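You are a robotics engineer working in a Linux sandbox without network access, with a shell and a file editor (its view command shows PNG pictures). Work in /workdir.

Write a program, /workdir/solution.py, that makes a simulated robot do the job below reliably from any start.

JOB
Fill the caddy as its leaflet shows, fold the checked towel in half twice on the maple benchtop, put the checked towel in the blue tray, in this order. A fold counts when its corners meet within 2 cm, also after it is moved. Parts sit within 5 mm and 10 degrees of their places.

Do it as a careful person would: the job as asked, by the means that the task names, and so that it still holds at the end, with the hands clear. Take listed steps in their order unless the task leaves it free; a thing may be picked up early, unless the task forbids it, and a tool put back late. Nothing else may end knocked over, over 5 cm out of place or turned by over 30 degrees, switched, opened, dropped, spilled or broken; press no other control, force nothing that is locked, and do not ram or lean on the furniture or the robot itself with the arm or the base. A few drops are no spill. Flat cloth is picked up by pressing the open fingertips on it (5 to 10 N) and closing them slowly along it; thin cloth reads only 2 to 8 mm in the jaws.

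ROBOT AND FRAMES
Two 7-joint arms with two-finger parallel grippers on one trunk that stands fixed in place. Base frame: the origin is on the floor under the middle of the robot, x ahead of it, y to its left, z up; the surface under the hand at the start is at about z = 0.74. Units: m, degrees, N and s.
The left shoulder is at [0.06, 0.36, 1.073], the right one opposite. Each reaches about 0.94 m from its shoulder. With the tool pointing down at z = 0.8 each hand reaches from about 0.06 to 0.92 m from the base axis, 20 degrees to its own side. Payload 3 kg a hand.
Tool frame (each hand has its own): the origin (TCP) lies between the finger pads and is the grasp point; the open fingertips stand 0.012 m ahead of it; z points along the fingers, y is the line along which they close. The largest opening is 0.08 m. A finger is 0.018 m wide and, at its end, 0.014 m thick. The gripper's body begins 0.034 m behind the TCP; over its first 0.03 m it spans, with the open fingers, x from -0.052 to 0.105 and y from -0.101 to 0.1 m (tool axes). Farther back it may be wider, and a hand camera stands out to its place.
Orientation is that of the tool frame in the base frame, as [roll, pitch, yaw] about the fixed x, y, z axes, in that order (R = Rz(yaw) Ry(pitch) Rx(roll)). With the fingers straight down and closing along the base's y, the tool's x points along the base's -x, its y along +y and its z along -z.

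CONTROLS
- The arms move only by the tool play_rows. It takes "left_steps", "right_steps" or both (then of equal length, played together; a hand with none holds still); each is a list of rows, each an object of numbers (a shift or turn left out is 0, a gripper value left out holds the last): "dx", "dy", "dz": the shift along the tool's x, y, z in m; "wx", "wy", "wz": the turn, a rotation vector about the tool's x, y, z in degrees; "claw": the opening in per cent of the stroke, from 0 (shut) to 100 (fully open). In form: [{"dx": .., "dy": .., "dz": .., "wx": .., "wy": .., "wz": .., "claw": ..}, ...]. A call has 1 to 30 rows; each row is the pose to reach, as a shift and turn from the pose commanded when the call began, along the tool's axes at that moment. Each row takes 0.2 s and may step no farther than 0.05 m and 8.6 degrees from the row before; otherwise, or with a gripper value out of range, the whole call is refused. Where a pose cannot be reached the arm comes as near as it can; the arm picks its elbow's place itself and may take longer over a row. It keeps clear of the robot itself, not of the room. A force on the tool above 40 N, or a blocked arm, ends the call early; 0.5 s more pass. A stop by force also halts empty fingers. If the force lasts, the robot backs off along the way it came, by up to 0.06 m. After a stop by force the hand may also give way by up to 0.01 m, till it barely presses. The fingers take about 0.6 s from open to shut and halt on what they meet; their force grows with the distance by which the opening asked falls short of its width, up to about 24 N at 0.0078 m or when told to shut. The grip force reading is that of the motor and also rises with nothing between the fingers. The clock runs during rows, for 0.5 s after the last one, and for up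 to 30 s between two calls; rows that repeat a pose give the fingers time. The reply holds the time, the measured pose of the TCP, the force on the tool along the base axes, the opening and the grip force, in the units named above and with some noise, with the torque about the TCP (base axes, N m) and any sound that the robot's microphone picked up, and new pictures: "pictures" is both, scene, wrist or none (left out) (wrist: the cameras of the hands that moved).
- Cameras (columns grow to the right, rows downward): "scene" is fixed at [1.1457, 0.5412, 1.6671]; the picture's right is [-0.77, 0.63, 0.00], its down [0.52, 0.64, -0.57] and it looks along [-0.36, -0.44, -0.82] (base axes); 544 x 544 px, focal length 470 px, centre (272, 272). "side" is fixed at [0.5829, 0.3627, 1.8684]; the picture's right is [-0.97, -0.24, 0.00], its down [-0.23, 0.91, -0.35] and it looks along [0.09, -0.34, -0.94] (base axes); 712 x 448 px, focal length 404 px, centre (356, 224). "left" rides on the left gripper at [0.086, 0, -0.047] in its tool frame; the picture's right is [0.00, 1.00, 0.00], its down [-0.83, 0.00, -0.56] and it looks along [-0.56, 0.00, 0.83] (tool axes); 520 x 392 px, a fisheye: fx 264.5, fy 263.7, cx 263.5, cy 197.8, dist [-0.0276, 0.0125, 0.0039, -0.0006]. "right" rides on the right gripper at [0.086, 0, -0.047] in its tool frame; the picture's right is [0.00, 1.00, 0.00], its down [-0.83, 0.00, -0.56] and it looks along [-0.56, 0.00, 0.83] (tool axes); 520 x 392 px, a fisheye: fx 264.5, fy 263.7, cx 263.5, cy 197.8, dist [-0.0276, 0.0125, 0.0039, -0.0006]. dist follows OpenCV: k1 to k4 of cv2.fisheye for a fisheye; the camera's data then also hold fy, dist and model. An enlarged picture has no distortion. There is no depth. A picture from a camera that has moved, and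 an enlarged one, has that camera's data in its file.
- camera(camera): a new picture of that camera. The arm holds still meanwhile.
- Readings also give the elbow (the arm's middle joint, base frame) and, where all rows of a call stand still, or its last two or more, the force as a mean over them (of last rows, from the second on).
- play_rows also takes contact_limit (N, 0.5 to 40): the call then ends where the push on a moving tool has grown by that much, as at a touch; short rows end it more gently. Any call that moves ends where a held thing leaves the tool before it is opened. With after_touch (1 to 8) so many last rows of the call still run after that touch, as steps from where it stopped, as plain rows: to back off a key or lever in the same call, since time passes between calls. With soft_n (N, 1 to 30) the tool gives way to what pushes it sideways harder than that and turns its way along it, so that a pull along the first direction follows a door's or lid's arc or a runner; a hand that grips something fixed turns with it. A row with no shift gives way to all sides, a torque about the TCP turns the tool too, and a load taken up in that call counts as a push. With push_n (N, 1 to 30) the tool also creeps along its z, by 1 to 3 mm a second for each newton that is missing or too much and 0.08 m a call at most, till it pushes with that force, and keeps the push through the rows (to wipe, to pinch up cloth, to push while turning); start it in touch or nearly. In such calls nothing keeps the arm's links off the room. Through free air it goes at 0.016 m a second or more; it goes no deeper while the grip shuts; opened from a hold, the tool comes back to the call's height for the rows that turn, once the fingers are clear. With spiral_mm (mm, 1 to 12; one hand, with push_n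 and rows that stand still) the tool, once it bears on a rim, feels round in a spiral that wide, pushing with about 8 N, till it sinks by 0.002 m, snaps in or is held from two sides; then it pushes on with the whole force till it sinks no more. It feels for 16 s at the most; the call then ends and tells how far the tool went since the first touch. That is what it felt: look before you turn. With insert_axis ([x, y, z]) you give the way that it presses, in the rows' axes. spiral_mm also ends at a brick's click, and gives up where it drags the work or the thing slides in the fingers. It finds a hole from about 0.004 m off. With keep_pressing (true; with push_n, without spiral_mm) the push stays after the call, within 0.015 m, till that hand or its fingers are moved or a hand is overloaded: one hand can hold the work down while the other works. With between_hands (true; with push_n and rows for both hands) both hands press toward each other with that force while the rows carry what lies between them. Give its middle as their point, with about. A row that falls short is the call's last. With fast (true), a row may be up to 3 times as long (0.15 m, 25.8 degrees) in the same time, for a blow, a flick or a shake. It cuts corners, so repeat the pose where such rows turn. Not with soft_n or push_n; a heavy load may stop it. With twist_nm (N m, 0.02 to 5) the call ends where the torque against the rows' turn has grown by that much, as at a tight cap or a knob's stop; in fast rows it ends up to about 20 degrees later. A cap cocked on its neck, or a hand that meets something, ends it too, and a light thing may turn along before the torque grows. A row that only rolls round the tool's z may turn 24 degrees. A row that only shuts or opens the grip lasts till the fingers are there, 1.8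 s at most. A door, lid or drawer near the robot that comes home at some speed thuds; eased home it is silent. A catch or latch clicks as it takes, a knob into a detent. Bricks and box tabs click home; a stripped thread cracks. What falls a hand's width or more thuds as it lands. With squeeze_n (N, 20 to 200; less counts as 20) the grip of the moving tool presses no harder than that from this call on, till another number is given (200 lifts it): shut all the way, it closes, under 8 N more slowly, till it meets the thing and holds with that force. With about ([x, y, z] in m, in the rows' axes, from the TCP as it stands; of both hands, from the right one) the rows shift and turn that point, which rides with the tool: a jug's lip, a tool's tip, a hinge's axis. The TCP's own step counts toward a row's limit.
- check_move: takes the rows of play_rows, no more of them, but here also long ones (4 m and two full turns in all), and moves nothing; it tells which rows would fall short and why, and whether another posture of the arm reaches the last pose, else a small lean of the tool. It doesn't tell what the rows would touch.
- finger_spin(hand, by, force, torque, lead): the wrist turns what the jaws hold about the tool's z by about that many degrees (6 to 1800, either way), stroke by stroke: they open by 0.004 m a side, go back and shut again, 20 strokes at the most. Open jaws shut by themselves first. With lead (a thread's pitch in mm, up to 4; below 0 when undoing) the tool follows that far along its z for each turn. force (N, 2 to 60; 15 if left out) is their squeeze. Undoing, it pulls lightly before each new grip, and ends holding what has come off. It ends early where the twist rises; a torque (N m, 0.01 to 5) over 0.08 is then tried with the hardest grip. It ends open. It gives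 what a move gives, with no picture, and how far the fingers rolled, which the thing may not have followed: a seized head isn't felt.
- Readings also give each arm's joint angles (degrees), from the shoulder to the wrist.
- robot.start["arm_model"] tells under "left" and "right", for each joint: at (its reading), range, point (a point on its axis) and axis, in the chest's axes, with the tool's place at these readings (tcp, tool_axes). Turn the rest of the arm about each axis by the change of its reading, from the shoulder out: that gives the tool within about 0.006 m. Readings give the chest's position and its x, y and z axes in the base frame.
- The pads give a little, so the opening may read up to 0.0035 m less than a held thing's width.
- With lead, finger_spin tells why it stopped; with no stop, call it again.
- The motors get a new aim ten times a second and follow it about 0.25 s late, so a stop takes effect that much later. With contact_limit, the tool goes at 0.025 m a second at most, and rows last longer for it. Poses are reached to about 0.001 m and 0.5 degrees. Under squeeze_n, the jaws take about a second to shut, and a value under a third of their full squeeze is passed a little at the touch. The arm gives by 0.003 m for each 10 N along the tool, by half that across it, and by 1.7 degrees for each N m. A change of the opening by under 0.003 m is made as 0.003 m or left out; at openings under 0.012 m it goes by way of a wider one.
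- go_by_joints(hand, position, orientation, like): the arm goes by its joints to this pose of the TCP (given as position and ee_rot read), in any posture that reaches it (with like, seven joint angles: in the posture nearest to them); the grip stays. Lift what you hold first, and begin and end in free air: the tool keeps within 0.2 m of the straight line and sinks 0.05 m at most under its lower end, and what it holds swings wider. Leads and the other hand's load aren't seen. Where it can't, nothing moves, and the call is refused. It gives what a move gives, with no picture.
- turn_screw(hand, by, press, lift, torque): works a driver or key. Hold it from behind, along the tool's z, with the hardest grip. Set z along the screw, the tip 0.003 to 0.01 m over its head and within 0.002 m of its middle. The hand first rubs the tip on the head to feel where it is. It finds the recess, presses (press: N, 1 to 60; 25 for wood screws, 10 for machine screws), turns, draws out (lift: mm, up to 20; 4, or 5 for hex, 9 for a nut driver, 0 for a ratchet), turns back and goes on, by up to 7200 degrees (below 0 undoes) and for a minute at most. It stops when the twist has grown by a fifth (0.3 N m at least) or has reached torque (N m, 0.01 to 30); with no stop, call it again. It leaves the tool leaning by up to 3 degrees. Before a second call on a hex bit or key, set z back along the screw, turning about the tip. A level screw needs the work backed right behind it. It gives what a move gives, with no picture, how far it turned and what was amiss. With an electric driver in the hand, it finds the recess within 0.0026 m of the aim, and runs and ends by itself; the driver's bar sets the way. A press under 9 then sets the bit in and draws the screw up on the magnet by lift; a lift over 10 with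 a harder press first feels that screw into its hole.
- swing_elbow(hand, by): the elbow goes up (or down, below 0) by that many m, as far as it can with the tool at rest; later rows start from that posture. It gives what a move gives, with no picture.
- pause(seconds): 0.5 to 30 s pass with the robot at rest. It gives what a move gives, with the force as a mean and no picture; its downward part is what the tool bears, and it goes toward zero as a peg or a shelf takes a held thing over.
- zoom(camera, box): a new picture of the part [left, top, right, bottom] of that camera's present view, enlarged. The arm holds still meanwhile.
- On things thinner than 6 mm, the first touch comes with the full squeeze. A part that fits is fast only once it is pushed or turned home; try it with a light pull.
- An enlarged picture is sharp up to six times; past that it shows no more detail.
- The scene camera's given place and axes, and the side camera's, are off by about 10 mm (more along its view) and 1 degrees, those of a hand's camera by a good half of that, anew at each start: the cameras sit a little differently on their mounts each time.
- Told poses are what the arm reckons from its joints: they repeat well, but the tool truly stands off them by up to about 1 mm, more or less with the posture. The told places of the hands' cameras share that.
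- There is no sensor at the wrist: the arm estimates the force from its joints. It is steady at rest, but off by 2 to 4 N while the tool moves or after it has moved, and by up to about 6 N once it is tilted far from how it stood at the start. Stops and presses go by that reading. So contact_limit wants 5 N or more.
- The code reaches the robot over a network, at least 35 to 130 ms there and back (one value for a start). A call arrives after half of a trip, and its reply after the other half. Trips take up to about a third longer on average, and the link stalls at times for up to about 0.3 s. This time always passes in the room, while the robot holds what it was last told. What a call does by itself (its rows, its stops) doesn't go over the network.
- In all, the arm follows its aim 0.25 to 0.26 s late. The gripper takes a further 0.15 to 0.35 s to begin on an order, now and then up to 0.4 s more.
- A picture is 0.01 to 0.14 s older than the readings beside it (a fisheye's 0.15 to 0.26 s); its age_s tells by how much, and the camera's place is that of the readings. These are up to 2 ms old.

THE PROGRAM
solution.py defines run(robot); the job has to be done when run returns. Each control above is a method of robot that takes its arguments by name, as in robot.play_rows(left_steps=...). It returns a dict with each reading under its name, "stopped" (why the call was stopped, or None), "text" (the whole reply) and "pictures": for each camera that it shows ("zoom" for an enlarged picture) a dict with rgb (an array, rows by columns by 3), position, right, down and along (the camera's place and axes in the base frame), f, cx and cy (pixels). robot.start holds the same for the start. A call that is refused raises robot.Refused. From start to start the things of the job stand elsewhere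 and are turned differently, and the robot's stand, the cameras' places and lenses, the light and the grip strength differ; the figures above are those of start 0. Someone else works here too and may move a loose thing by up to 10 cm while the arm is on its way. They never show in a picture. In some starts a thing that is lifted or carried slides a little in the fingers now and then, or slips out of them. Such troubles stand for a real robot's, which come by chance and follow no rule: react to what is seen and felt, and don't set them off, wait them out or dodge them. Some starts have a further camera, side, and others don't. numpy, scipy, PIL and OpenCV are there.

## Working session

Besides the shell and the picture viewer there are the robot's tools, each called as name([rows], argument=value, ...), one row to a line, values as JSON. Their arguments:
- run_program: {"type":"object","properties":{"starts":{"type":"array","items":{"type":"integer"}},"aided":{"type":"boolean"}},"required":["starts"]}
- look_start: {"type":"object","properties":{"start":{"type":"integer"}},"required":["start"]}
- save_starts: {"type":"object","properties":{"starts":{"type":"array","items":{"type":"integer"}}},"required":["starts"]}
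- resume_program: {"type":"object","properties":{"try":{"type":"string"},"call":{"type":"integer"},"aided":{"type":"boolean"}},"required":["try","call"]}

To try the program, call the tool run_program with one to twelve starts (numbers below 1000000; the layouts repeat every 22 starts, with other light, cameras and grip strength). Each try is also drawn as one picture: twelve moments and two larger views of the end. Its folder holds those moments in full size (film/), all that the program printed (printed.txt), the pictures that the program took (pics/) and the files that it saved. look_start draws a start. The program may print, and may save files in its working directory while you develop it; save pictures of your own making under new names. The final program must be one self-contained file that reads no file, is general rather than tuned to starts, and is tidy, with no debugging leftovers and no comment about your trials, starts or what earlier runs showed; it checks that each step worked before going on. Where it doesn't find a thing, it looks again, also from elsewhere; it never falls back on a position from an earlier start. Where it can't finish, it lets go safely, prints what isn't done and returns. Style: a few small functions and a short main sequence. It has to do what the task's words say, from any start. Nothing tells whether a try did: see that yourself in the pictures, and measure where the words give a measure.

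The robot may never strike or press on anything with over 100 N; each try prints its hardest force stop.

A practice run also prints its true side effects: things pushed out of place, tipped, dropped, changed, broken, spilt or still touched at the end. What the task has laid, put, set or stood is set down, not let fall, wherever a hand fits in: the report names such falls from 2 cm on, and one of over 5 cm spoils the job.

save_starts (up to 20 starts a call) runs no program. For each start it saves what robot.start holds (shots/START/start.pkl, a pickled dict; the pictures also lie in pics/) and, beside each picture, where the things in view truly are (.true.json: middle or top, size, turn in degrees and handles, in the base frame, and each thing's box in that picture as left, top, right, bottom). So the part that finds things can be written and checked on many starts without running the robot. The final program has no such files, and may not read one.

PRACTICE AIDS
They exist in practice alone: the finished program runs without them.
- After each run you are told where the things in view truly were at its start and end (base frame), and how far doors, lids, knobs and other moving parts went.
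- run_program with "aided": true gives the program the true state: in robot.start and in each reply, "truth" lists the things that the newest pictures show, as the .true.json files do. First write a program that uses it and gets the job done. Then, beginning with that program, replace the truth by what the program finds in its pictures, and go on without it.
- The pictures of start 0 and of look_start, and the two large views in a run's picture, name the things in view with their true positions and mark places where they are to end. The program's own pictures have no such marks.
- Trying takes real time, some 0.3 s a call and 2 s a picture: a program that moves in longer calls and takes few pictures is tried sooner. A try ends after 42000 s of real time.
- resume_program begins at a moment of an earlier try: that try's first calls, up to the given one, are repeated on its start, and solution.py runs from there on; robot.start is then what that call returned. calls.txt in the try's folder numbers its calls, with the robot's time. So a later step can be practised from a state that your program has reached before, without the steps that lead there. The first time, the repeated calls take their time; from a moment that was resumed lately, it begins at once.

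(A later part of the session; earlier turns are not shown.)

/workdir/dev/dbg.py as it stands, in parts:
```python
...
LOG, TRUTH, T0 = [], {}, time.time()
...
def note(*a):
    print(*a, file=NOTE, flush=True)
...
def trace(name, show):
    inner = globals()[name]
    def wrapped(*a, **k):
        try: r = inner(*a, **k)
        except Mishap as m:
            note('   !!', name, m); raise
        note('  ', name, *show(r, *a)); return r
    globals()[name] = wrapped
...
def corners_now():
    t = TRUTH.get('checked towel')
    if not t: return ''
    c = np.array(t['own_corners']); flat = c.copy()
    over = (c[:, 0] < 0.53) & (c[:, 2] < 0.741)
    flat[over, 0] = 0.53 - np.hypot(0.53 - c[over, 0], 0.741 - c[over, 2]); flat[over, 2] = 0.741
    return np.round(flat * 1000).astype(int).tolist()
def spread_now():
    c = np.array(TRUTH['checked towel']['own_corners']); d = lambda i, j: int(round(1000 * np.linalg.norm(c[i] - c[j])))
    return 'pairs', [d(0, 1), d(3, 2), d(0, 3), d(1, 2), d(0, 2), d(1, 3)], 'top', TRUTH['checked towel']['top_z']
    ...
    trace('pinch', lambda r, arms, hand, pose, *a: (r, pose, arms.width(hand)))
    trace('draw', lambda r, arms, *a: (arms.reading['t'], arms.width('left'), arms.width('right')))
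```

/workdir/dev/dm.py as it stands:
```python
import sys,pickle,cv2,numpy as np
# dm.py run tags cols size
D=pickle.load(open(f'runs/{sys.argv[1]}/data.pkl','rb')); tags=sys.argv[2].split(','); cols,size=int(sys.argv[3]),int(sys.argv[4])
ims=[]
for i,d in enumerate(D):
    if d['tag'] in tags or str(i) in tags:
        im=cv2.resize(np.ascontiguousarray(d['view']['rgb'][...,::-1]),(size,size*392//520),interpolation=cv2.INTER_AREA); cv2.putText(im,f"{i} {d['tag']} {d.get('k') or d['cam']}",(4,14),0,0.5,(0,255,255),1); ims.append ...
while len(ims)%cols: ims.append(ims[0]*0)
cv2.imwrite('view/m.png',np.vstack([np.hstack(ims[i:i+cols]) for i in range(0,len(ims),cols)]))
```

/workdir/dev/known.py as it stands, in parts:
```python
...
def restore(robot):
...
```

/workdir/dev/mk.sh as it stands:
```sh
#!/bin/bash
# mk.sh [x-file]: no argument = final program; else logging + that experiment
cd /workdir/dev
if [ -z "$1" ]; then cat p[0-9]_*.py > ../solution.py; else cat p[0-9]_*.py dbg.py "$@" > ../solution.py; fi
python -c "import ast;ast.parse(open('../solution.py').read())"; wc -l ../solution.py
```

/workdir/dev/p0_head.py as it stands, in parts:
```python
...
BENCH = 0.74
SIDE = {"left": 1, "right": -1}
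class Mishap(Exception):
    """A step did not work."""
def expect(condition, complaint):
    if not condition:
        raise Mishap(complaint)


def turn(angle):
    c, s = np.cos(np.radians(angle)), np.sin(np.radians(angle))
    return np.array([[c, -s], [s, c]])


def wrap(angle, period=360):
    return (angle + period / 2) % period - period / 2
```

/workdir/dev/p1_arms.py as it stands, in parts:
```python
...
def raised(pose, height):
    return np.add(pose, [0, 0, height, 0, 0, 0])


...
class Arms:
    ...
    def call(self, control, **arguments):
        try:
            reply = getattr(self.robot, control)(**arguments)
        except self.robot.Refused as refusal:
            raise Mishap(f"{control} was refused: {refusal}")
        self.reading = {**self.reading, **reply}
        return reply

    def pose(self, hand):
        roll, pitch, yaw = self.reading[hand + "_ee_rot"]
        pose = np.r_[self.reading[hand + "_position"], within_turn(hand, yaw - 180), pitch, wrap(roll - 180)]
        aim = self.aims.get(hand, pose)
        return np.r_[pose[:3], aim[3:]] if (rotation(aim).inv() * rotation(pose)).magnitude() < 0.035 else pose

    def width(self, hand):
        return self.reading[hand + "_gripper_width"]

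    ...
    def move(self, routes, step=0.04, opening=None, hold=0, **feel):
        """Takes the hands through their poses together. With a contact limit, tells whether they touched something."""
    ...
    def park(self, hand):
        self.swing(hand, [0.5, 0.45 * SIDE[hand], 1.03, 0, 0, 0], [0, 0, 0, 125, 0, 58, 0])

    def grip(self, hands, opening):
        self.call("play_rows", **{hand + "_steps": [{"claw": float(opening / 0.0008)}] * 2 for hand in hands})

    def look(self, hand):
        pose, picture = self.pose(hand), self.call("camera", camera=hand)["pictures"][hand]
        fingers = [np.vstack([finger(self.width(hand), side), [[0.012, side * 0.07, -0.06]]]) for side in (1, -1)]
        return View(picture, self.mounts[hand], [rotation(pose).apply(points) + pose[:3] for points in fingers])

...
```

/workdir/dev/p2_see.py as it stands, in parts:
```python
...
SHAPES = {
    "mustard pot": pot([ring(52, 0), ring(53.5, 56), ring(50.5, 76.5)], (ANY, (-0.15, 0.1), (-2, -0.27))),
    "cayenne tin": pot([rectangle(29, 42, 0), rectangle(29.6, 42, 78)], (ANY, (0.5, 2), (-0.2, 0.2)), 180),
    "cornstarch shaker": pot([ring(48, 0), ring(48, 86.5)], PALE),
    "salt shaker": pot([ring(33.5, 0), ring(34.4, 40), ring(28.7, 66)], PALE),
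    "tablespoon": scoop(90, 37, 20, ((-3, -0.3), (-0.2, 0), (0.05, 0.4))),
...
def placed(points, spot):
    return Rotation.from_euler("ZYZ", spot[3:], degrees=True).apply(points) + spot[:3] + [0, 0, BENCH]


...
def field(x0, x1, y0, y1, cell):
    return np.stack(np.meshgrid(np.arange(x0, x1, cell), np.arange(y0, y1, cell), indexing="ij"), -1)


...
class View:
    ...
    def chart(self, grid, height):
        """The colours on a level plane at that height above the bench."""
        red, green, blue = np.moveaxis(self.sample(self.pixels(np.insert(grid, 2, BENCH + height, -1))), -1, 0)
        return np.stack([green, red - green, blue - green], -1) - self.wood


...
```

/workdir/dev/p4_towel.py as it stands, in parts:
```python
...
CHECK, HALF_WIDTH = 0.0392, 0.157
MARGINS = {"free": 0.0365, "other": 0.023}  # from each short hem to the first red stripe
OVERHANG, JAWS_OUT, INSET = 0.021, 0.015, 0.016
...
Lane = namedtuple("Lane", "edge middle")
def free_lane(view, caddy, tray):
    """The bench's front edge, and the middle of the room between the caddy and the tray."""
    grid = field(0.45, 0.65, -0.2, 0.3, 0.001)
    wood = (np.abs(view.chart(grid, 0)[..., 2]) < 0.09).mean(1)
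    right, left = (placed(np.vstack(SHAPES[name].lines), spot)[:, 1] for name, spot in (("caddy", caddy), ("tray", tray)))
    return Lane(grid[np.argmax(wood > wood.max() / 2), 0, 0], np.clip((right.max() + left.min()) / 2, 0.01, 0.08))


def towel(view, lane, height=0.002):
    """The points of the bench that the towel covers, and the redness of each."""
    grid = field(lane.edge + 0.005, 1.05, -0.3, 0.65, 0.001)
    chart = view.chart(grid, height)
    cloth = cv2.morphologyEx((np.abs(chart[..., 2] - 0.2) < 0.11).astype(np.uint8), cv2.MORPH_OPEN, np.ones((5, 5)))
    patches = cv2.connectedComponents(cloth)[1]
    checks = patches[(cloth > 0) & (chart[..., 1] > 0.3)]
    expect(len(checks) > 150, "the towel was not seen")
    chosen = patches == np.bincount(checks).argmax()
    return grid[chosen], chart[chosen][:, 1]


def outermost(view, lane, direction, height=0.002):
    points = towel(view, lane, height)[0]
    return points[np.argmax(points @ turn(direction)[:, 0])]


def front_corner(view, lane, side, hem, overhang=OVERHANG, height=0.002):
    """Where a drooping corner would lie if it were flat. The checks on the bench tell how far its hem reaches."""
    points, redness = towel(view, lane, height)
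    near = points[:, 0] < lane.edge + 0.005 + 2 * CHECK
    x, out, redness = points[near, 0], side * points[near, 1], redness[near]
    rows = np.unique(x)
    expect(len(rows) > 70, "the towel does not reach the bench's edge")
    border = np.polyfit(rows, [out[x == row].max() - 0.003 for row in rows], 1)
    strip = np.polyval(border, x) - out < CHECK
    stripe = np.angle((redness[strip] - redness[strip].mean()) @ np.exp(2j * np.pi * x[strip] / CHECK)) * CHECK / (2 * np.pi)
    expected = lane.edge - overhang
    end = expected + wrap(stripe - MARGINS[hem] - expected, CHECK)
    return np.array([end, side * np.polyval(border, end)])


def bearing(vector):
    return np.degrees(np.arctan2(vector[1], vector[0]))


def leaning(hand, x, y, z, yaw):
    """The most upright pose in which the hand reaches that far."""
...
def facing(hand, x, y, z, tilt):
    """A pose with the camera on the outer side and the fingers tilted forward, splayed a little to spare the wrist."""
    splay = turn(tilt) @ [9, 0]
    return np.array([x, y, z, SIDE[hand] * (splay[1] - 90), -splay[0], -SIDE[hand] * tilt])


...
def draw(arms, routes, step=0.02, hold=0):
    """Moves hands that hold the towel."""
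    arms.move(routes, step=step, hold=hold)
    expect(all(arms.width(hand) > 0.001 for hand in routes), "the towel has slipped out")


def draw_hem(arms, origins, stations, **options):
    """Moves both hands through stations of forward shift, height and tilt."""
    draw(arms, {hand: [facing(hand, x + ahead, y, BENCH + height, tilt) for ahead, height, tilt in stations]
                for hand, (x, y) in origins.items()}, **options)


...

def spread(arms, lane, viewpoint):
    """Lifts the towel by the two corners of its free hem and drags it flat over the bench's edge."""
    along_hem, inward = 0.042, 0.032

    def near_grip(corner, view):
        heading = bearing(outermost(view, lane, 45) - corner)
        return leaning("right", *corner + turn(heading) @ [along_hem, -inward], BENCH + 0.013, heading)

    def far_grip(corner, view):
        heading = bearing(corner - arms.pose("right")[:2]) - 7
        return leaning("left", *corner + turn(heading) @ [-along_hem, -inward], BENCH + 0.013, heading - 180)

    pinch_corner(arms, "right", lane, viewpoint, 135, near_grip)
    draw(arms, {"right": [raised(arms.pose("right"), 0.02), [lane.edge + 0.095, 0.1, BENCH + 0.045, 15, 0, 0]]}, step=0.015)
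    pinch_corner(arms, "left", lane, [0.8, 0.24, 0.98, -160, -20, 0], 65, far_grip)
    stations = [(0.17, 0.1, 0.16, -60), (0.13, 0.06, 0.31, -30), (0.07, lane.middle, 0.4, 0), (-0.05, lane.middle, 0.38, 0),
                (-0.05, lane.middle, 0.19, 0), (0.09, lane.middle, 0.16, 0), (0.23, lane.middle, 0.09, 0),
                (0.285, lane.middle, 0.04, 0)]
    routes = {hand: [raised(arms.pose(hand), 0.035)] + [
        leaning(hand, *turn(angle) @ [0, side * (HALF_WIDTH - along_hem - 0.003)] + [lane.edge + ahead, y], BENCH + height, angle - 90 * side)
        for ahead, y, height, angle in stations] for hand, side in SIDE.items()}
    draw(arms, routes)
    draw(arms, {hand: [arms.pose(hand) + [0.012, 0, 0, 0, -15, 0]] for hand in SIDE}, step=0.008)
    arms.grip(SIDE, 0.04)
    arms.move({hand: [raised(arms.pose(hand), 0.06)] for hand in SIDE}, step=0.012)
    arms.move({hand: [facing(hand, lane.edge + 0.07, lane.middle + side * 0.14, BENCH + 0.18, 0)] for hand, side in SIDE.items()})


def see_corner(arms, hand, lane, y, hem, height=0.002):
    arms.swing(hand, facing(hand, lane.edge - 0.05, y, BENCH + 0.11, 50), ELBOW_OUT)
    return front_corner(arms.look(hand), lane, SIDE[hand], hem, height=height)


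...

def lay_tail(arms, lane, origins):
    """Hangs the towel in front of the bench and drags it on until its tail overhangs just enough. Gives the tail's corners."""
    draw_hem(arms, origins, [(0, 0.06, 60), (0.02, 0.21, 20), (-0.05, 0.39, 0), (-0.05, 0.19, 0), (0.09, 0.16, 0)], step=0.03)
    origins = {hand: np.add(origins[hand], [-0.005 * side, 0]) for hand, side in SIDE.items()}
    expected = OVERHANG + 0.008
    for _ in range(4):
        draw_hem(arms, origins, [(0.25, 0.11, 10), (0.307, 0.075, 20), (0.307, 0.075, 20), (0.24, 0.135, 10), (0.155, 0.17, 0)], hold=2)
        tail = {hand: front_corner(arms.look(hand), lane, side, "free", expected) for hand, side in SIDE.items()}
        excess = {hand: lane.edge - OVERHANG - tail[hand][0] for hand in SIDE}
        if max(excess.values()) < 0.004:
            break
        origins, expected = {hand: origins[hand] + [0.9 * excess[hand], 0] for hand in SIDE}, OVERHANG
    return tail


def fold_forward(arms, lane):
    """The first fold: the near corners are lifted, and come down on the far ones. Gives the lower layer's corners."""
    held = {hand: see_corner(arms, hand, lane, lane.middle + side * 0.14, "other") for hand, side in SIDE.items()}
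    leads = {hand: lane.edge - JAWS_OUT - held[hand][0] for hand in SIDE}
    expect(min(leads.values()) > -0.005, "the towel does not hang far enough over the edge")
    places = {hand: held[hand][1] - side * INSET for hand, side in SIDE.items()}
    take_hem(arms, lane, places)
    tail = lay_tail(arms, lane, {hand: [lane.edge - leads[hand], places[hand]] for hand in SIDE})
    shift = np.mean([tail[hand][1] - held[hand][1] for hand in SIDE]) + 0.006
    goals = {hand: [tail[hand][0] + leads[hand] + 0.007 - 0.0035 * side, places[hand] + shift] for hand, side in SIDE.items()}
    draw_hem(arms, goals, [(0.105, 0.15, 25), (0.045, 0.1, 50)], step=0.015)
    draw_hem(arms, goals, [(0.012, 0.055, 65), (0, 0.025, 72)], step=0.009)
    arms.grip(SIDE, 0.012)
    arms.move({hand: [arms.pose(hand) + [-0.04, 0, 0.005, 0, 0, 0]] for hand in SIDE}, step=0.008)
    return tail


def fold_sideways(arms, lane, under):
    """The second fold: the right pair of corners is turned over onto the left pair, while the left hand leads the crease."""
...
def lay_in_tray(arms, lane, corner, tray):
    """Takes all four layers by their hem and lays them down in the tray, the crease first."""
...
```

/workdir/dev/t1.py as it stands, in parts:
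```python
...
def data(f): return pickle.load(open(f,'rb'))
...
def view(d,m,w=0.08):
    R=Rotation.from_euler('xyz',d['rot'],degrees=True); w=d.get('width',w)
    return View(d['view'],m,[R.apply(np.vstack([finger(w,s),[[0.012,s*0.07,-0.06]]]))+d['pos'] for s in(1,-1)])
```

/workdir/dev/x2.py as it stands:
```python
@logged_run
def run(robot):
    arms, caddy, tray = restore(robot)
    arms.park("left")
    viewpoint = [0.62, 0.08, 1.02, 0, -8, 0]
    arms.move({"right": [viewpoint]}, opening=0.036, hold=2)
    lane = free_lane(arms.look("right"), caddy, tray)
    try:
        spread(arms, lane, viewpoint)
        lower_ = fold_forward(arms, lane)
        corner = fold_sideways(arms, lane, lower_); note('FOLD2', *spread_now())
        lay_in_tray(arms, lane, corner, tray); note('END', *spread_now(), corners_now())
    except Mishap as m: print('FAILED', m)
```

resume_program(try="045_start2", call=119, aided=true)

```text
start 2: the program ran to its end; ended at 314 s after 32 calls; force stops 0; side effects: none; picture: runs/046_start2/film.png
truly, at the start (base frame, m): seasoning caddy middle [0.846, -0.319, 0.753], turned -87.0 degrees; wholegrain mustard pot middle [0.698, -0.28, 0.778], turned -85.0 degrees; cayenne tin middle [0.778, -0.135, 0.779], turned -55.0 degrees; cornstarch shaker middle [0.716, -0.409, 0.783], turned -77.0 degrees; small salt shaker middle [0.7, -0.209, 0.774], turned -97.0 degrees; tablespoon scoop middle [0.637, -0.378, 0.75], turned -100.0 degrees; teaspoon scoop middle [0.608, -0.05, 0.748], turned -96.0 degrees; checked towel middle [0.767, 0.066, 0.745], its own corners [[0.588, 0.21, 0.744], [0.809, 0.107, 0.763], [0.916, -0.11, 0.741], [0.9, 0.207, 0.741]], 65% lying open; maple benchtop top [0.93, 0.0, 0.74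], turned -90.0 degrees; linen tray top [0.789, 0.417, 0.744], turned -80.0 degrees
truly, at the end (base frame, m): seasoning caddy middle [0.846, -0.32, 0.753], turned -87.0 degrees; wholegrain mustard pot middle [0.872, -0.229, 0.784], turned -81.0 degrees; cayenne tin middle [0.876, -0.294, 0.785], turned 93.0 degrees; cornstarch shaker middle [0.879, -0.355, 0.789], turned -74.0 degrees; small salt shaker middle [0.881, -0.418, 0.78], turned -95.0 degrees; tablespoon scoop middle [0.804, -0.258, 0.756], turned -88.0 degrees; teaspoon scoop middle [0.81, -0.384, 0.754], turned -87.0 degrees; checked towel middle [0.69, 0.04, 0.742], its own corners [[0.8, -0.115, 0.741], [0.524, -0.126, 0.741], [0.508, 0.186, 0.717], [0.772, 0.123, 0.742]], 86% lying open; maple benchtop top [0.93, 0.0, 0.74], turned -90.0 degrees; linen tray top [0.789, 0.417, 0.744], turned -80.0 degrees; blue tray middle [0.789, 0.417, 0.75], turned -80.0 degrees
FAILED the towel does not hang far enough over the edge
real 467 sim 314.3
```

```bash
cd /workdir; cut -c1-250 runs/046_start2/note.txt; python dev/dm.py 046_start2 run,pinch_corner,see_corner 4 390
```

```text
3 look 0 right ['run', 'run']
   free_lane [0.529 0.047]
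5 look 1 right ['pinch_corner', 'spread']
   outermost [588. 206.] [[588, 210, 744], [809, 107, 763], [916, -110, 741], [900, 207, 741]]
   outermost [843. 204.] [[588, 210, 744], [809, 107, 763], [916, -110, 741], [900, 207, 741]]
7 look 2 right ['pinch_corner', 'spread']
   outermost [589. 207.] [[588, 210, 744], [809, 107, 763], [916, -110, 741], [900, 207, 741]]
   outermost [843. 204.] [[588, 210, 744], [809, 107, 763], [916, -110, 741], [900, 207, 741]]
9 256.5 ['pinch', 'pinch_corner'] stopped in row 5 (right hand): the force on the tool changed by as much as was asked; the commanded pose now l 
10 262.6 ['pinch', 'pinch_corner']  
   pinch True [ 0.631  0.175  0.753 -0.677  0.     0.   ] 0.0022
   draw 265.9 0.0799 0.0022
14 look 3 left ['pinch_corner', 'spread']
   outermost [846. 242.] [[582, 99, 787], [808, 118, 757], [915, -115, 741], [844, 244, 741]]
16 look 4 left ['pinch_corner', 'spread']
   outermost [846. 242.] [[582, 99, 787], [808, 118, 757], [915, -115, 741], [844, 244, 741]]
18 277.1 ['pinch', 'pinch_corner'] stopped in row 5 (left hand): the force on the tool changed by as much as was asked; the commanded pose now li 
19 283.1 ['pinch', 'pinch_corner']  
   pinch True [   0.822    0.195    0.753 -154.415    0.       0.   ] 0.0014
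   draw 298.8 0.0014 0.0022
   draw 300.2 0.0014 0.0022
29 look 5 left ['see_corner', 'fold_forward']
   front_corner [500.6 181.6] [[800, -115, 741], [524, -126, 741], [497, 186, 741], [772, 123, 742]]
31 look 6 right ['see_corner', 'fold_forward']
   front_corner [ 522.4 -125.6] [[800, -115, 741], [524, -126, 741], [497, 186, 741], [772, 123, 742]]
```

View /workdir/view/m.png

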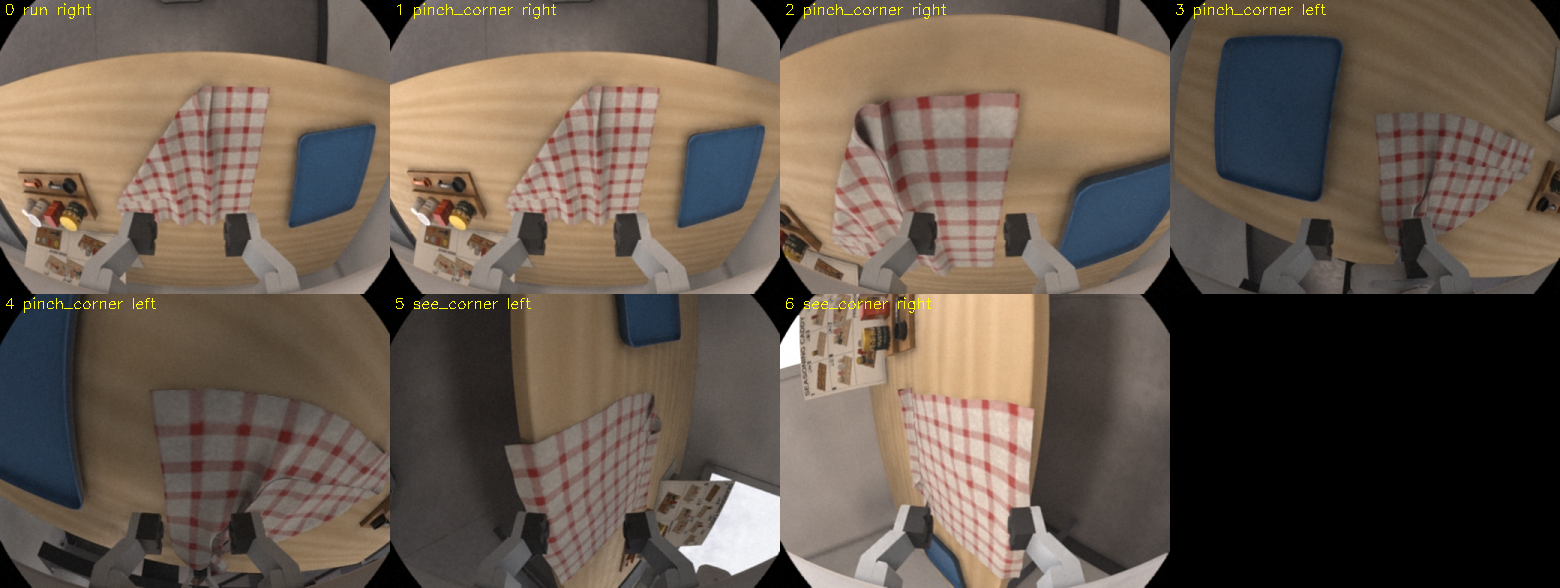

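View /workdir/runs/046_start2/film.png

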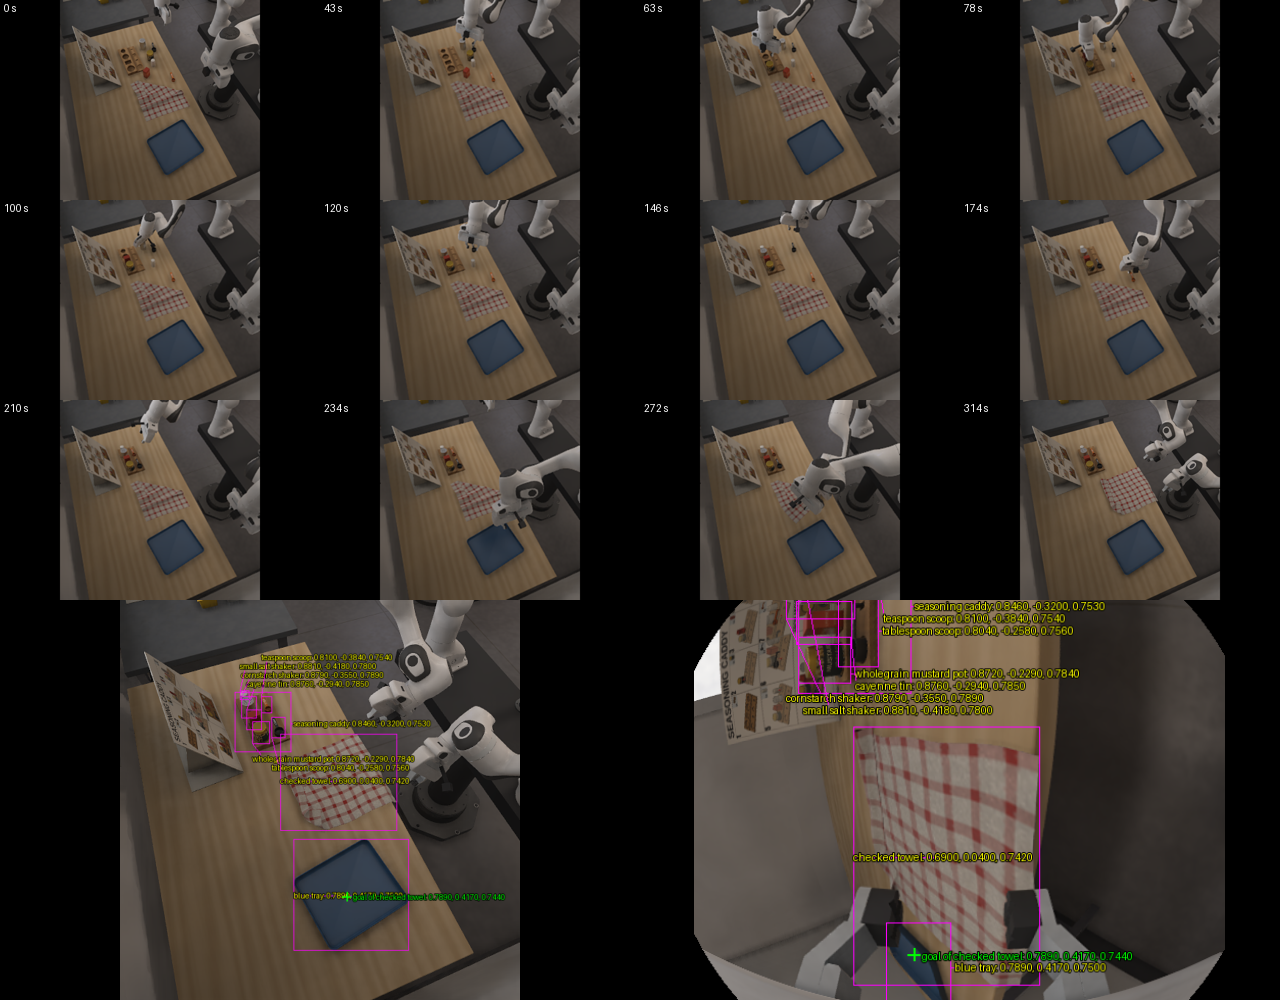

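```bash
cd /workdir; python - <<'EOF'
s=open('dev/p4_towel.py').read()
a=s.index("    stations = [(0.17, 0.1, 0.16, -60)"); b=s.index("def see_corner")
s=s[:a]+'''    half = HALF_WIDTH - along_hem - 0.003
    draw(arms, {hand: [raised(arms.pose(hand), 0.035)] + [
        leaning(hand, *turn(angle) @ [0, side * half] + [lane.edge + ahead, y], BENCH + height, angle - 90 * side)
        for ahead, y, height, angle in ((0.17, 0.1, 0.16, -60), (0.13, 0.06, 0.31, -30), (0.07, lane.middle, 0.4, 0))]
        for hand, side in SIDE.items()})
    lay_tail(arms, lane, {hand: [lane.edge - inward - 0.006, lane.middle + side * half] for hand, side in SIDE.items()}, "other")
    origins = {hand: arms.pose(hand)[:2] for hand in SIDE}
    draw_hem(arms, origins, [(0.085, 0.135, 10), (0.14, 0.075, 20), (0.15, 0.04, 20)])
    arms.grip(SIDE, 0.04)
    arms.move({hand: [raised(arms.pose(hand), 0.06)] for hand in SIDE}, step=0.012)
    arms.move({hand: [facing(hand, lane.edge + 0.07, lane.middle + side * 0.14, BENCH + 0.18, 0)] for hand, side in SIDE.items()})


'''+s[b:]
s=s.replace("along_hem, inward = 0.042, 0.032","along_hem, inward = 0.042, 0.037")
a=s.index("def lay_tail"); b=s.index("def fold_forward")
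lay='''def lay_tail(arms, lane, origins, hem):
    """Hangs the towel in front of the bench and drags it on until its tail overhangs just enough. Gives the tail's corners."""
    draw_hem(arms, origins, [(-0.04, 0.39, 0), (-0.04, 0.19, 0), (0.09, 0.16, 0)], step=0.03)
    shifts, expected = dict.fromkeys(SIDE, 0.307), OVERHANG + 0.008
    for _ in range(4):
        dragged = {hand: np.add(origins[hand], [shifts[hand], 0]) for hand in SIDE}
        draw_hem(arms, dragged, [(-0.057, 0.11, 10), (0, 0.075, 20), (0, 0.075, 20), (-0.067, 0.135, 10), (-0.152, 0.17, 0)], hold=2)
        tail = {hand: front_corner(arms.look(hand), lane, side, hem, expected) for hand, side in SIDE.items()}
        excess = {hand: lane.edge - OVERHANG - tail[hand][0] for hand in SIDE}
        if max(excess.values()) < 0.004:
            break
        shifts, expected = {hand: shifts[hand] + 0.9 * excess[hand] for hand in SIDE}, OVERHANG
    return tail


'''
s=s[:a]+s[b:]
s=s.replace("def spread(arms",lay+"def spread(arms")
s=s.replace('''    tail = lay_tail(arms, lane, {hand: [lane.edge - leads[hand], places[hand]] for hand in SIDE})
''','''    origins = {hand: [lane.edge - leads[hand] - 0.005 * side, places[hand]] for hand, side in SIDE.items()}
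    draw_hem(arms, origins, [(0, 0.06, 60), (0.02, 0.21, 20)], step=0.03)
    tail = lay_tail(arms, lane, origins, "free")
''')
open('dev/p4_towel.py','w').write(s)
d=open('dev/dbg.py').read()
d=d.replace("    trace('draw', lambda r, arms, *a: (arms.reading['t'], arms.width('left'), arms.width('right')))",
"""    def snap(arms):
        r = arms.call('zoom', camera='scene', box=[110, 120, 470, 480])
        LOG.append(dict(n=arms.n, tag='snap', cam='scene', view={'rgb': cv2.resize(r['pictures']['zoom']['rgb'], (520, 392), interpolation=cv2.INTER_AREA)}))
        return len(LOG) - 1, corners_now()
    trace('draw', lambda r, arms, *a: (arms.reading['t'], arms.width('left'), arms.width('right'), *(snap(arms) if SNAP else ())))
SNAP = False""")
open('dev/dbg.py','w').write(d)
EOF
sed -i 's/^@logged_run/SNAP = True\n@logged_run/' dev/x2.py; dev/mk.sh known.py x2.py
```

```text
920 ../solution.py
```

resume_program(try="045_start2", call=119, aided=true)

```text
start 2: the program ran to its end; ended at 370 s after 70 calls; force stops 0; side effects: side towel is still touched; picture: runs/047_start2/film.png
truly, at the start (base frame, m): seasoning caddy middle [0.846, -0.319, 0.753], turned -87.0 degrees; wholegrain mustard pot middle [0.698, -0.28, 0.778], turned -85.0 degrees; cayenne tin middle [0.778, -0.135, 0.779], turned -55.0 degrees; cornstarch shaker middle [0.716, -0.409, 0.783], turned -77.0 degrees; small salt shaker middle [0.7, -0.209, 0.774], turned -97.0 degrees; tablespoon scoop middle [0.637, -0.378, 0.75], turned -100.0 degrees; teaspoon scoop middle [0.608, -0.05, 0.748], turned -96.0 degrees; checked towel middle [0.767, 0.066, 0.745], its own corners [[0.588, 0.21, 0.744], [0.809, 0.107, 0.763], [0.916, -0.11, 0.741], [0.9, 0.207, 0.741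]], 65% lying open; maple benchtop top [0.93, 0.0, 0.74], turned -90.0 degrees; linen tray top [0.789, 0.417, 0.744], turned -80.0 degrees
truly, at the end (base frame, m): seasoning caddy middle [0.846, -0.32, 0.753], turned -87.0 degrees; wholegrain mustard pot middle [0.872, -0.229, 0.784], turned -81.0 degrees; cayenne tin middle [0.876, -0.294, 0.785], turned 93.0 degrees; cornstarch shaker middle [0.879, -0.355, 0.789], turned -74.0 degrees; small salt shaker middle [0.881, -0.418, 0.78], turned -95.0 degrees; tablespoon scoop middle [0.804, -0.258, 0.756], turned -88.0 degrees; teaspoon scoop middle [0.81, -0.384, 0.754], turned -87.0 degrees; checked towel middle [0.588, 0.041, 0.739], its own corners [[0.522, -0.13, 0.711], [0.514, -0.122, 0.744], [0.507, 0.182, 0.701], [0.521, 0.184, 0.695]], 47% lying open; maple benchtop top [0.93, 0.0, 0.74], turned -90.0 degrees; linen tray top [0.789, 0.417, 0.744], turned -80.0 degrees
FAILED the left hand fell short
real 491 sim 370.2
```

```bash
cd /workdir; cut -c1-200 runs/047_start2/note.txt | grep -v 'stopped in\|look '; python dev/dm.py 047_start2 snap,lay_tail,see_corner,lay_in_tray 6 300
```

```text
   free_lane [0.529 0.047]
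   outermost [588. 207.] [[588, 210, 744], [809, 107, 763], [916, -110, 741], [900, 207, 741]]
   outermost [843. 204.] [[588, 210, 744], [809, 107, 763], [916, -110, 741], [900, 207, 741]]
   outermost [589. 209.] [[588, 210, 744], [809, 107, 763], [916, -110, 741], [900, 207, 741]]
   outermost [843. 204.] [[588, 210, 744], [809, 107, 763], [916, -110, 741], [900, 207, 741]]
10 267.1 ['pinch', 'pinch_corner']  
   pinch True [ 0.63   0.171  0.753 -1.128  0.     0.   ] 0.0014
   draw 270.2 0.0799 0.0014 3 [[576, 116, 745], [803, 116, 756], [920, -119, 741], [842, 243, 741]]
   outermost [844. 241.] [[575, 115, 745], [803, 116, 756], [920, -119, 741], [842, 243, 741]]
   outermost [844. 243.] [[575, 113, 746], [803, 116, 756], [920, -119, 741], [842, 243, 741]]
20 286.3 ['pinch', 'pinch_corner']  
   pinch True [   0.822    0.191    0.753 -154.066    0.       0.   ] 0.0019
   draw 293.0 0.0019 0.0014 6 [[597, -105, 1084], [582, -69, 814], [570, 209, 811], [585, 180, 1097]]
   draw 297.7 0.0019 0.0014 7 [[578, -112, 852], [365, -88, 741], [373, 226, 741], [562, 186, 861]]
   draw 303.5 0.0019 0.0014 8 [[661, -101, 853], [498, -94, 741], [504, 220, 741], [621, 186, 873]]
   front_corner [504.4 218.8] [[662, -101, 853], [498, -94, 741], [504, 220, 741], [621, 186, 873]]
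   front_corner [497.7 -97.5] [[662, -101, 853], [498, -94, 741], [504, 220, 741], [621, 186, 873]]
   draw 309.3 0.0019 0.0014 11 [[670, -100, 851], [509, -96, 741], [513, 220, 741], [624, 186, 874]]
   front_corner [512.8 218.4] [[671, -100, 851], [509, -96, 741], [513, 220, 741], [624, 186, 874]]
   front_corner [508.6 -97.9] [[670, -100, 851], [509, -96, 741], [513, 220, 741], [625, 186, 874]]
   draw 312.6 0.0019 0.0014 14 [[814, -114, 741], [509, -96, 741], [513, 220, 741], [783, 189, 743]]
   front_corner [512.7 217.5] [[802, -118, 743], [509, -96, 741], [513, 220, 741], [768, 193, 742]]
   front_corner [508.5 -97.2] [[802, -118, 743], [509, -96, 741], [513, 220, 741], [768, 193, 742]]
   draw 332.0 0.0019 0.0019 17 [[712, -113, 746], [547, -95, 953], [543, 220, 950], [669, 198, 743]]
   draw 337.2 0.0019 0.0019 18 [[345, -118, 741], [618, -96, 906], [612, 221, 900], [333, 194, 741]]
   draw 343.8 0.0019 0.0019 19 [[507, -129, 741], [684, -96, 915], [678, 220, 910], [484, 183, 741]]
   front_corner [519.4 188.7] [[507, -129, 741], [684, -96, 915], [678, 220, 910], [484, 183, 741]]
   front_corner [ 504.  -130.2] [[507, -129, 741], [684, -96, 915], [678, 220, 910], [484, 183, 741]]
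   draw 347.1 0.0019 0.0019 22 [[499, -129, 741], [562, -121, 843], [570, 195, 840], [485, 184, 741]]
   draw 349.9 0.0019 0.0019 23 [[499, -129, 741], [515, -120, 766], [525, 195, 765], [484, 184, 741]]
   front_corner [523.1 191.3] [[499, -130, 741], [515, -122, 741], [484, 182, 741], [483, 184, 741]]
   front_corner [ 511.3 -127.8] [[499, -130, 741], [515, -122, 741], [484, 182, 741], [483, 184, 741]]
   outermost [ 539. -300.] [[499, -129, 741], [514, -122, 744], [484, 182, 741], [483, 184, 741]]
```

View /workdir/view/m.png

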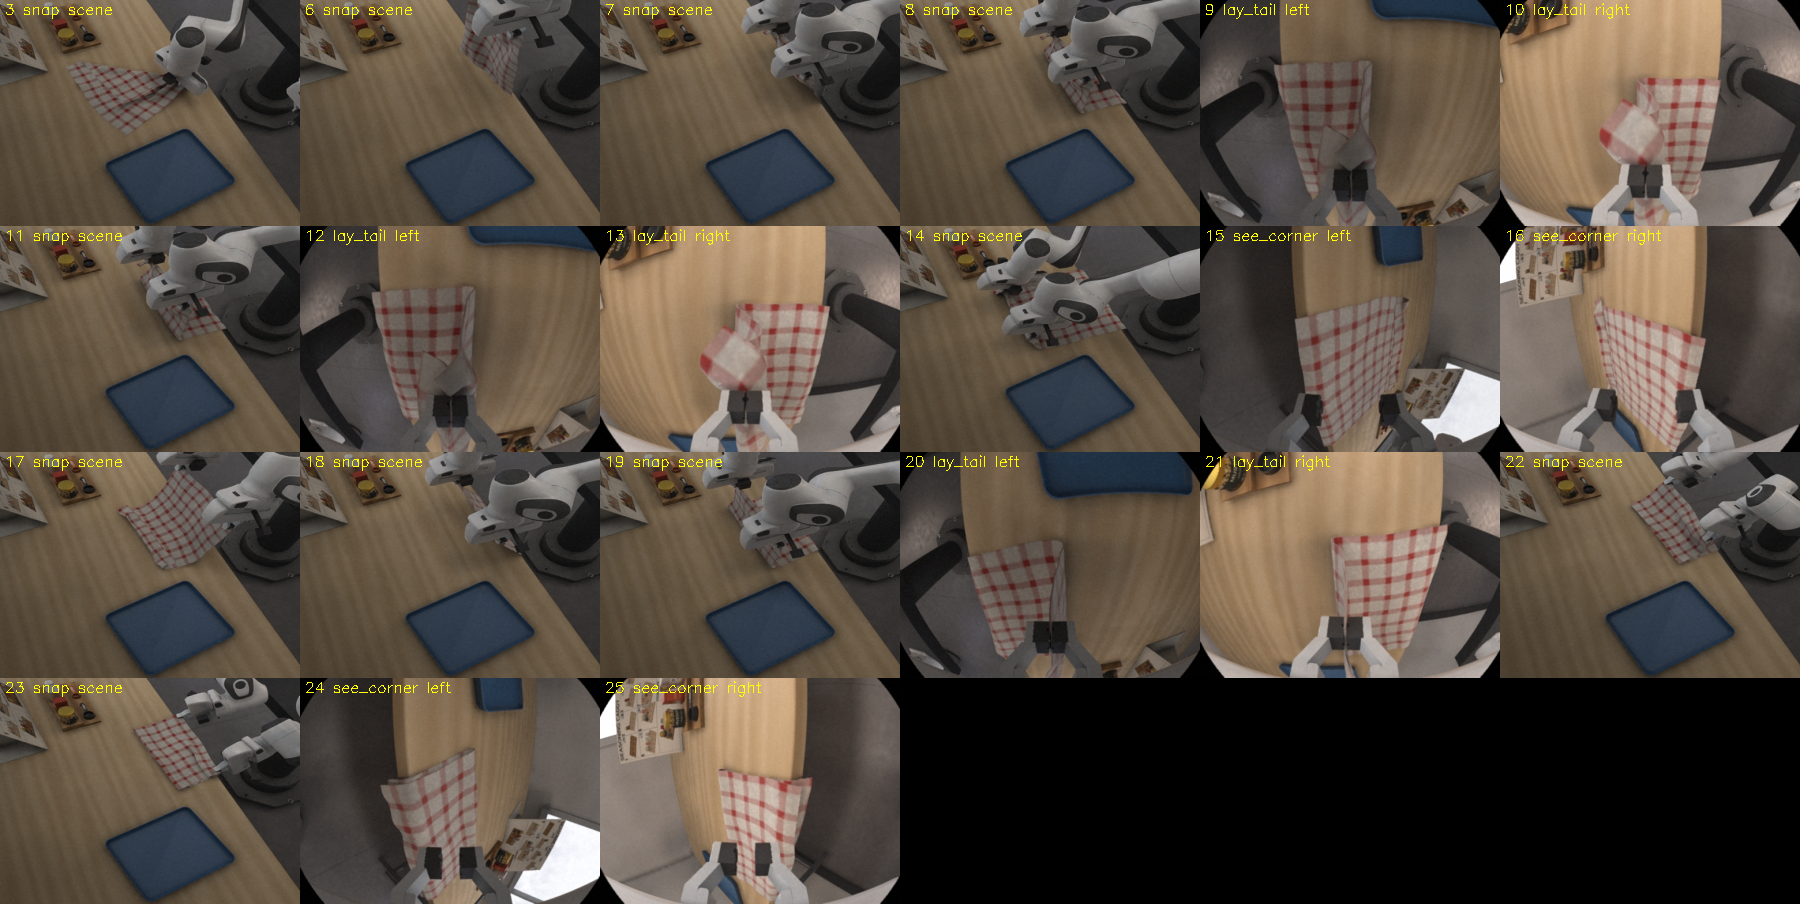

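```bash
cd /workdir; python - <<'EOF'
s=open('dev/p4_towel.py').read()
a=s.index("def towel(view"); b=s.index("def outermost")
s=s[:a]+'''def towel(view, lane, height=0.002):
    """The points of the bench that the towel covers, and the redness of each."""
    grid = field(lane.edge + 0.005, 1.05, -0.3, 0.65, 0.001)
    _, redness, blueness = np.moveaxis(view.chart(grid, height), -1, 0)
    cloth = cv2.morphologyEx((np.abs(blueness - 0.2) < 0.11).astype(np.uint8), cv2.MORPH_OPEN, np.ones((5, 5)))
    checks = cloth * (redness > 0.3)
    expect(checks.sum() > 150, "the towel was not seen")
    patches = cv2.connectedComponents(cloth * cv2.dilate(cloth * (redness > 0.05), np.ones((75, 75))))[1]
    chosen = patches == np.bincount(patches[checks > 0]).argmax()
    return grid[chosen], redness[chosen]


'''+s[b:]
a=s.index("def front_corner"); b=s.index("def bearing")
s=s[:a]+'''def front_corner(view, lane, side, hem, overhang=OVERHANG, height=0.002):
    """Where a drooping corner would lie if it were flat, told by a stripe that is followed from the towel's middle."""
    points, redness = towel(view, lane, height)
    near = points[:, 0] < lane.edge + 0.005 + 2 * CHECK
    x, out, redness = points[near, 0], side * points[near, 1], redness[near]
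    rows = np.unique(x)
    expect(len(rows) > 70, "the towel does not reach the bench's edge")
    border = np.polyfit(rows, [out[x == row].max() - 0.003 for row in rows], 1)
    waves, end = (redness - redness.mean()) * np.exp(2j * np.pi * x / CHECK), lane.edge - overhang
    for inset in np.arange(3, -0.5, -0.5):
        strip = np.abs((np.polyval(border, x) - out) / CHECK - inset - 0.5) < 0.5
        end += wrap(np.angle(waves[strip].sum()) * CHECK / (2 * np.pi) - MARGINS[hem] - end, CHECK) * (strip.sum() > 2000)
    return np.array([end, side * np.polyval(border, end)])


'''+s[b:]
a=s.index("def lay_tail"); b=s.index("def spread")
s=s[:a]+'''def lay_tail(arms, lane, origins, hem):
    """Hangs the towel in front of the bench and drags it on until its tail overhangs just enough. Gives the tail's corners."""
    shifts, afresh = np.array([0.305, 0.305]), True
    for _ in range(7):
        if afresh:
            draw_hem(arms, origins, [(-0.04, 0.39, 0), (-0.04, 0.19, 0), (0.09, 0.16, 0)], step=0.03)
        draw_hem(arms, {hand: np.add(origins[hand], [shift, 0]) for hand, shift in zip(SIDE, shifts)},
                 [(-0.057, 0.11, 10), (0, 0.075, 20), (0, 0.075, 20), (-0.067, 0.135, 10), (-0.152, 0.17, 0)], hold=2)
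        tail = {hand: front_corner(arms.look(hand), lane, side, hem, OVERHANG + 0.01 * afresh) for hand, side in SIDE.items()}
        excess = np.array([lane.edge - OVERHANG - tail[hand][0] for hand in SIDE])
        afresh = excess.min() < -0.008
        if afresh:
            shifts = np.full(2, shifts.mean() + excess.min() - 0.005)
        elif excess.max() > 0.004:
            shifts += 1.3 * excess - 0.4 * excess[::-1] - 0.002
        else:
            return tail
    raise Mishap("the towel does not lie straight")


'''+s[b:]
s=s.replace("[lane.edge - leads[hand] - 0.005 * side, places[hand]] for hand, side in SIDE.items()}","[lane.edge - leads[hand], places[hand]] for hand in SIDE}")
s=s.replace("> 0.001","> 0.0007")
open('dev/p4_towel.py','w').write(s)
EOF
cat > dev/t10.py <<'EOF'
exec(open('/workdir/dev/t1.py').read()); exec(open('/workdir/dev/p4_towel.py').read())
run=sys.argv[1]; D=data(f'runs/{run}/data.pkl'); lane=Lane(0.529,0.047)
def flat(d):
    c=np.array(d['truth']['checked towel']['own_corners']); over=(c[:,0]<0.53)&(c[:,2]<0.741)
    c[over,0]=0.53-np.hypot(0.53-c[over,0],0.741-c[over,2]); return (c[:,:2]*1000).round().astype(int).tolist()
for i,d in enumerate(D):
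    if d['tag'] in('lay_tail','see_corner'):
        hem='free' if (d['tag']=='lay_tail' and 'fold_forward' in d['who']) or 'lay_in_tray' in d['who'] else 'other'
        print(i,d['who'][:2],d['cam'],front_corner(view(d,d['mount']),lane,SIDE[d['cam']],hem,0.031 if d['tag']=='lay_tail' else 0.021)*1000,flat(d))
    if d['tag']=='pinch_corner':
        print(i,d['cam'],outermost(view(d,d['mount']),lane,-45 if 'fold_sideways' in d['who'] else 135 if d['cam']=='right' else 65)*1000,flat(d))
EOF
python dev/t10.py 047_start2; dev/mk.sh known.py x2.py; grep -n '' runs/047_start2/calls.txt | sed -n '150,166p' | tr '\n' ';'
```

```text
1 right [588. 207.] [[588, 210], [809, 107], [916, -110], [900, 207]]
2 right [589. 209.] [[588, 210], [809, 107], [916, -110], [900, 207]]
4 left [844. 241.] [[575, 115], [803, 116], [920, -119], [842, 243]]
5 left [844. 243.] [[575, 113], [803, 116], [920, -119], [842, 243]]
9 ['lay_tail', 'spread'] left [504.4 218.8] [[662, -101], [498, -94], [504, 220], [621, 186]]
10 ['lay_tail', 'spread'] right [497.7 -97.5] [[662, -101], [498, -94], [504, 220], [621, 186]]
12 ['lay_tail', 'spread'] left [512.8 218.4] [[671, -100], [509, -96], [513, 220], [624, 186]]
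13 ['lay_tail', 'spread'] right [508.7 -97.9] [[670, -100], [509, -96], [513, 220], [625, 186]]
15 ['see_corner', 'fold_forward'] left [512.7 217.5] [[802, -118], [509, -96], [513, 220], [768, 193]]
16 ['see_corner', 'fold_forward'] right [508.6 -97.2] [[802, -118], [509, -96], [513, 220], [768, 193]]
20 ['lay_tail', 'fold_forward'] left [480.4 181.2] [[507, -129], [684, -96], [678, 220], [484, 183]]
21 ['lay_tail', 'fold_forward'] right [ 504.  -130.2] [[507, -129], [684, -96], [678, 220], [484, 183]]
24 ['see_corner', 'fold_sideways'] left [486.2 183.9] [[499, -130], [515, -122], [484, 182], [483, 184]]
25 ['see_corner', 'fold_sideways'] right [ 514.2 -126.1] [[499, -130], [515, -122], [484, 182], [483, 184]]
26 left [ 688. -109.] [[499, -129], [514, -122], [484, 182], [483, 184]]
925 ../solution.py
150:150 309.3 s play_rows;151:151 309.4 s zoom;152:152 309.4 s camera;153:153 309.6 s camera;154:154 312.6 s play_rows;155:155 312.7 s zoom;156:156 314.3 s play_rows;157:157 316.0 s play_rows;158:158 318.0 s play_rows;159:159 321.3 s go_by_joints;160:160 321.3 s camera;161:161 324.4 s go_by_joints;162:162 324.5 s camera;163:163 326.3 s play_rows;164:164 327.5 s play_rows;165:165 329.3 s play_rows;166:166 332.0 s play_rows;
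```

```bash
cd /workdir; cat > dev/x2.py <<'EOF'
SNAP = True
@logged_run
def run(robot):
    arms, caddy, tray = restore(robot)
    snap(arms); t = TRUTH['checked towel']; c = np.array(corners_now()) / 1000
    stage = 0 if c[0, 1] > 0.1 and c[3, 0] > 0.75 else 1 if t['lies_open'] > 0.7 else 2 if t['lies_open'] > 0.4 else 3
    note('stage', stage)
    right, left = (placed(np.vstack(SHAPES[name].lines), spot)[:, 1] for name, spot in (("caddy", caddy), ("tray", tray)))
    lane = Lane(0.529, (right.max() + left.min()) / 2); under = {'left': c[3, :2], 'right': c[0, :2]}; corner = c[2, :2]
    try:
        if stage <= 0:
            arms.park("left")
            viewpoint = [0.62, 0.08, 1.02, 0, -8, 0]
            arms.move({"right": [viewpoint]}, opening=0.036, hold=2)
            lane = free_lane(arms.look("right"), caddy, tray)
            spread(arms, lane, viewpoint); note('SPREAD', arms.n, arms.reading['t'])
        if stage <= 1: under = fold_forward(arms, lane); snap(arms); note('FOLD1', arms.n, arms.reading['t'], *spread_now(), corners_now())
        if stage <= 2: corner = fold_sideways(arms, lane, under); snap(arms); note('FOLD2', arms.n, arms.reading['t'], *spread_now(), corners_now())
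        lay_in_tray(arms, lane, corner, tray); snap(arms); note('END', *spread_now(), corners_now())
    except Mishap as m: print('FAILED', m)
EOF
dev/mk.sh known.py x2.py
```

```text
931 ../solution.py
```

resume_program(try="047_start2", call=158, aided=true)

```text
start 2: the program ran to its end; ended at 444 s after 70 calls; force stops 0; side effects: none; picture: runs/048_start2/film.png
truly, at the start (base frame, m): seasoning caddy middle [0.846, -0.319, 0.753], turned -87.0 degrees; wholegrain mustard pot middle [0.698, -0.28, 0.778], turned -85.0 degrees; cayenne tin middle [0.778, -0.135, 0.779], turned -55.0 degrees; cornstarch shaker middle [0.716, -0.409, 0.783], turned -77.0 degrees; small salt shaker middle [0.7, -0.209, 0.774], turned -97.0 degrees; tablespoon scoop middle [0.637, -0.378, 0.75], turned -100.0 degrees; teaspoon scoop middle [0.608, -0.05, 0.748], turned -96.0 degrees; checked towel middle [0.767, 0.066, 0.745], its own corners [[0.588, 0.21, 0.744], [0.809, 0.107, 0.763], [0.916, -0.11, 0.741], [0.9, 0.207, 0.741]], 65% lying open; maple benchtop top [0.93, 0.0, 0.74], turned -90.0 degrees; linen tray top [0.789, 0.417, 0.744], turned -80.0 degrees
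truly, at the end (base frame, m): seasoning caddy middle [0.846, -0.32, 0.753], turned -87.0 degrees; wholegrain mustard pot middle [0.872, -0.229, 0.784], turned -81.0 degrees; cayenne tin middle [0.876, -0.294, 0.785], turned 93.0 degrees; cornstarch shaker middle [0.879, -0.355, 0.789], turned -74.0 degrees; small salt shaker middle [0.881, -0.418, 0.78], turned -95.0 degrees; tablespoon scoop middle [0.804, -0.258, 0.756], turned -88.0 degrees; teaspoon scoop middle [0.81, -0.384, 0.754], turned -87.0 degrees; checked towel middle [0.752, 0.416, 0.75], its own corners [[0.65, 0.463, 0.754], [0.657, 0.441, 0.751], [0.645, 0.471, 0.755], [0.647, 0.466, 0.745]], 27% lying open; maple benchtop top [0.93, 0.0, 0.74], turned -90.0 degrees; linen tray top [0.789, 0.417, 0.744], turned -80.0 degrees; blue tray middle [0.789, 0.417, 0.75], turned -80.0 degrees
real 782 sim 443.8
```

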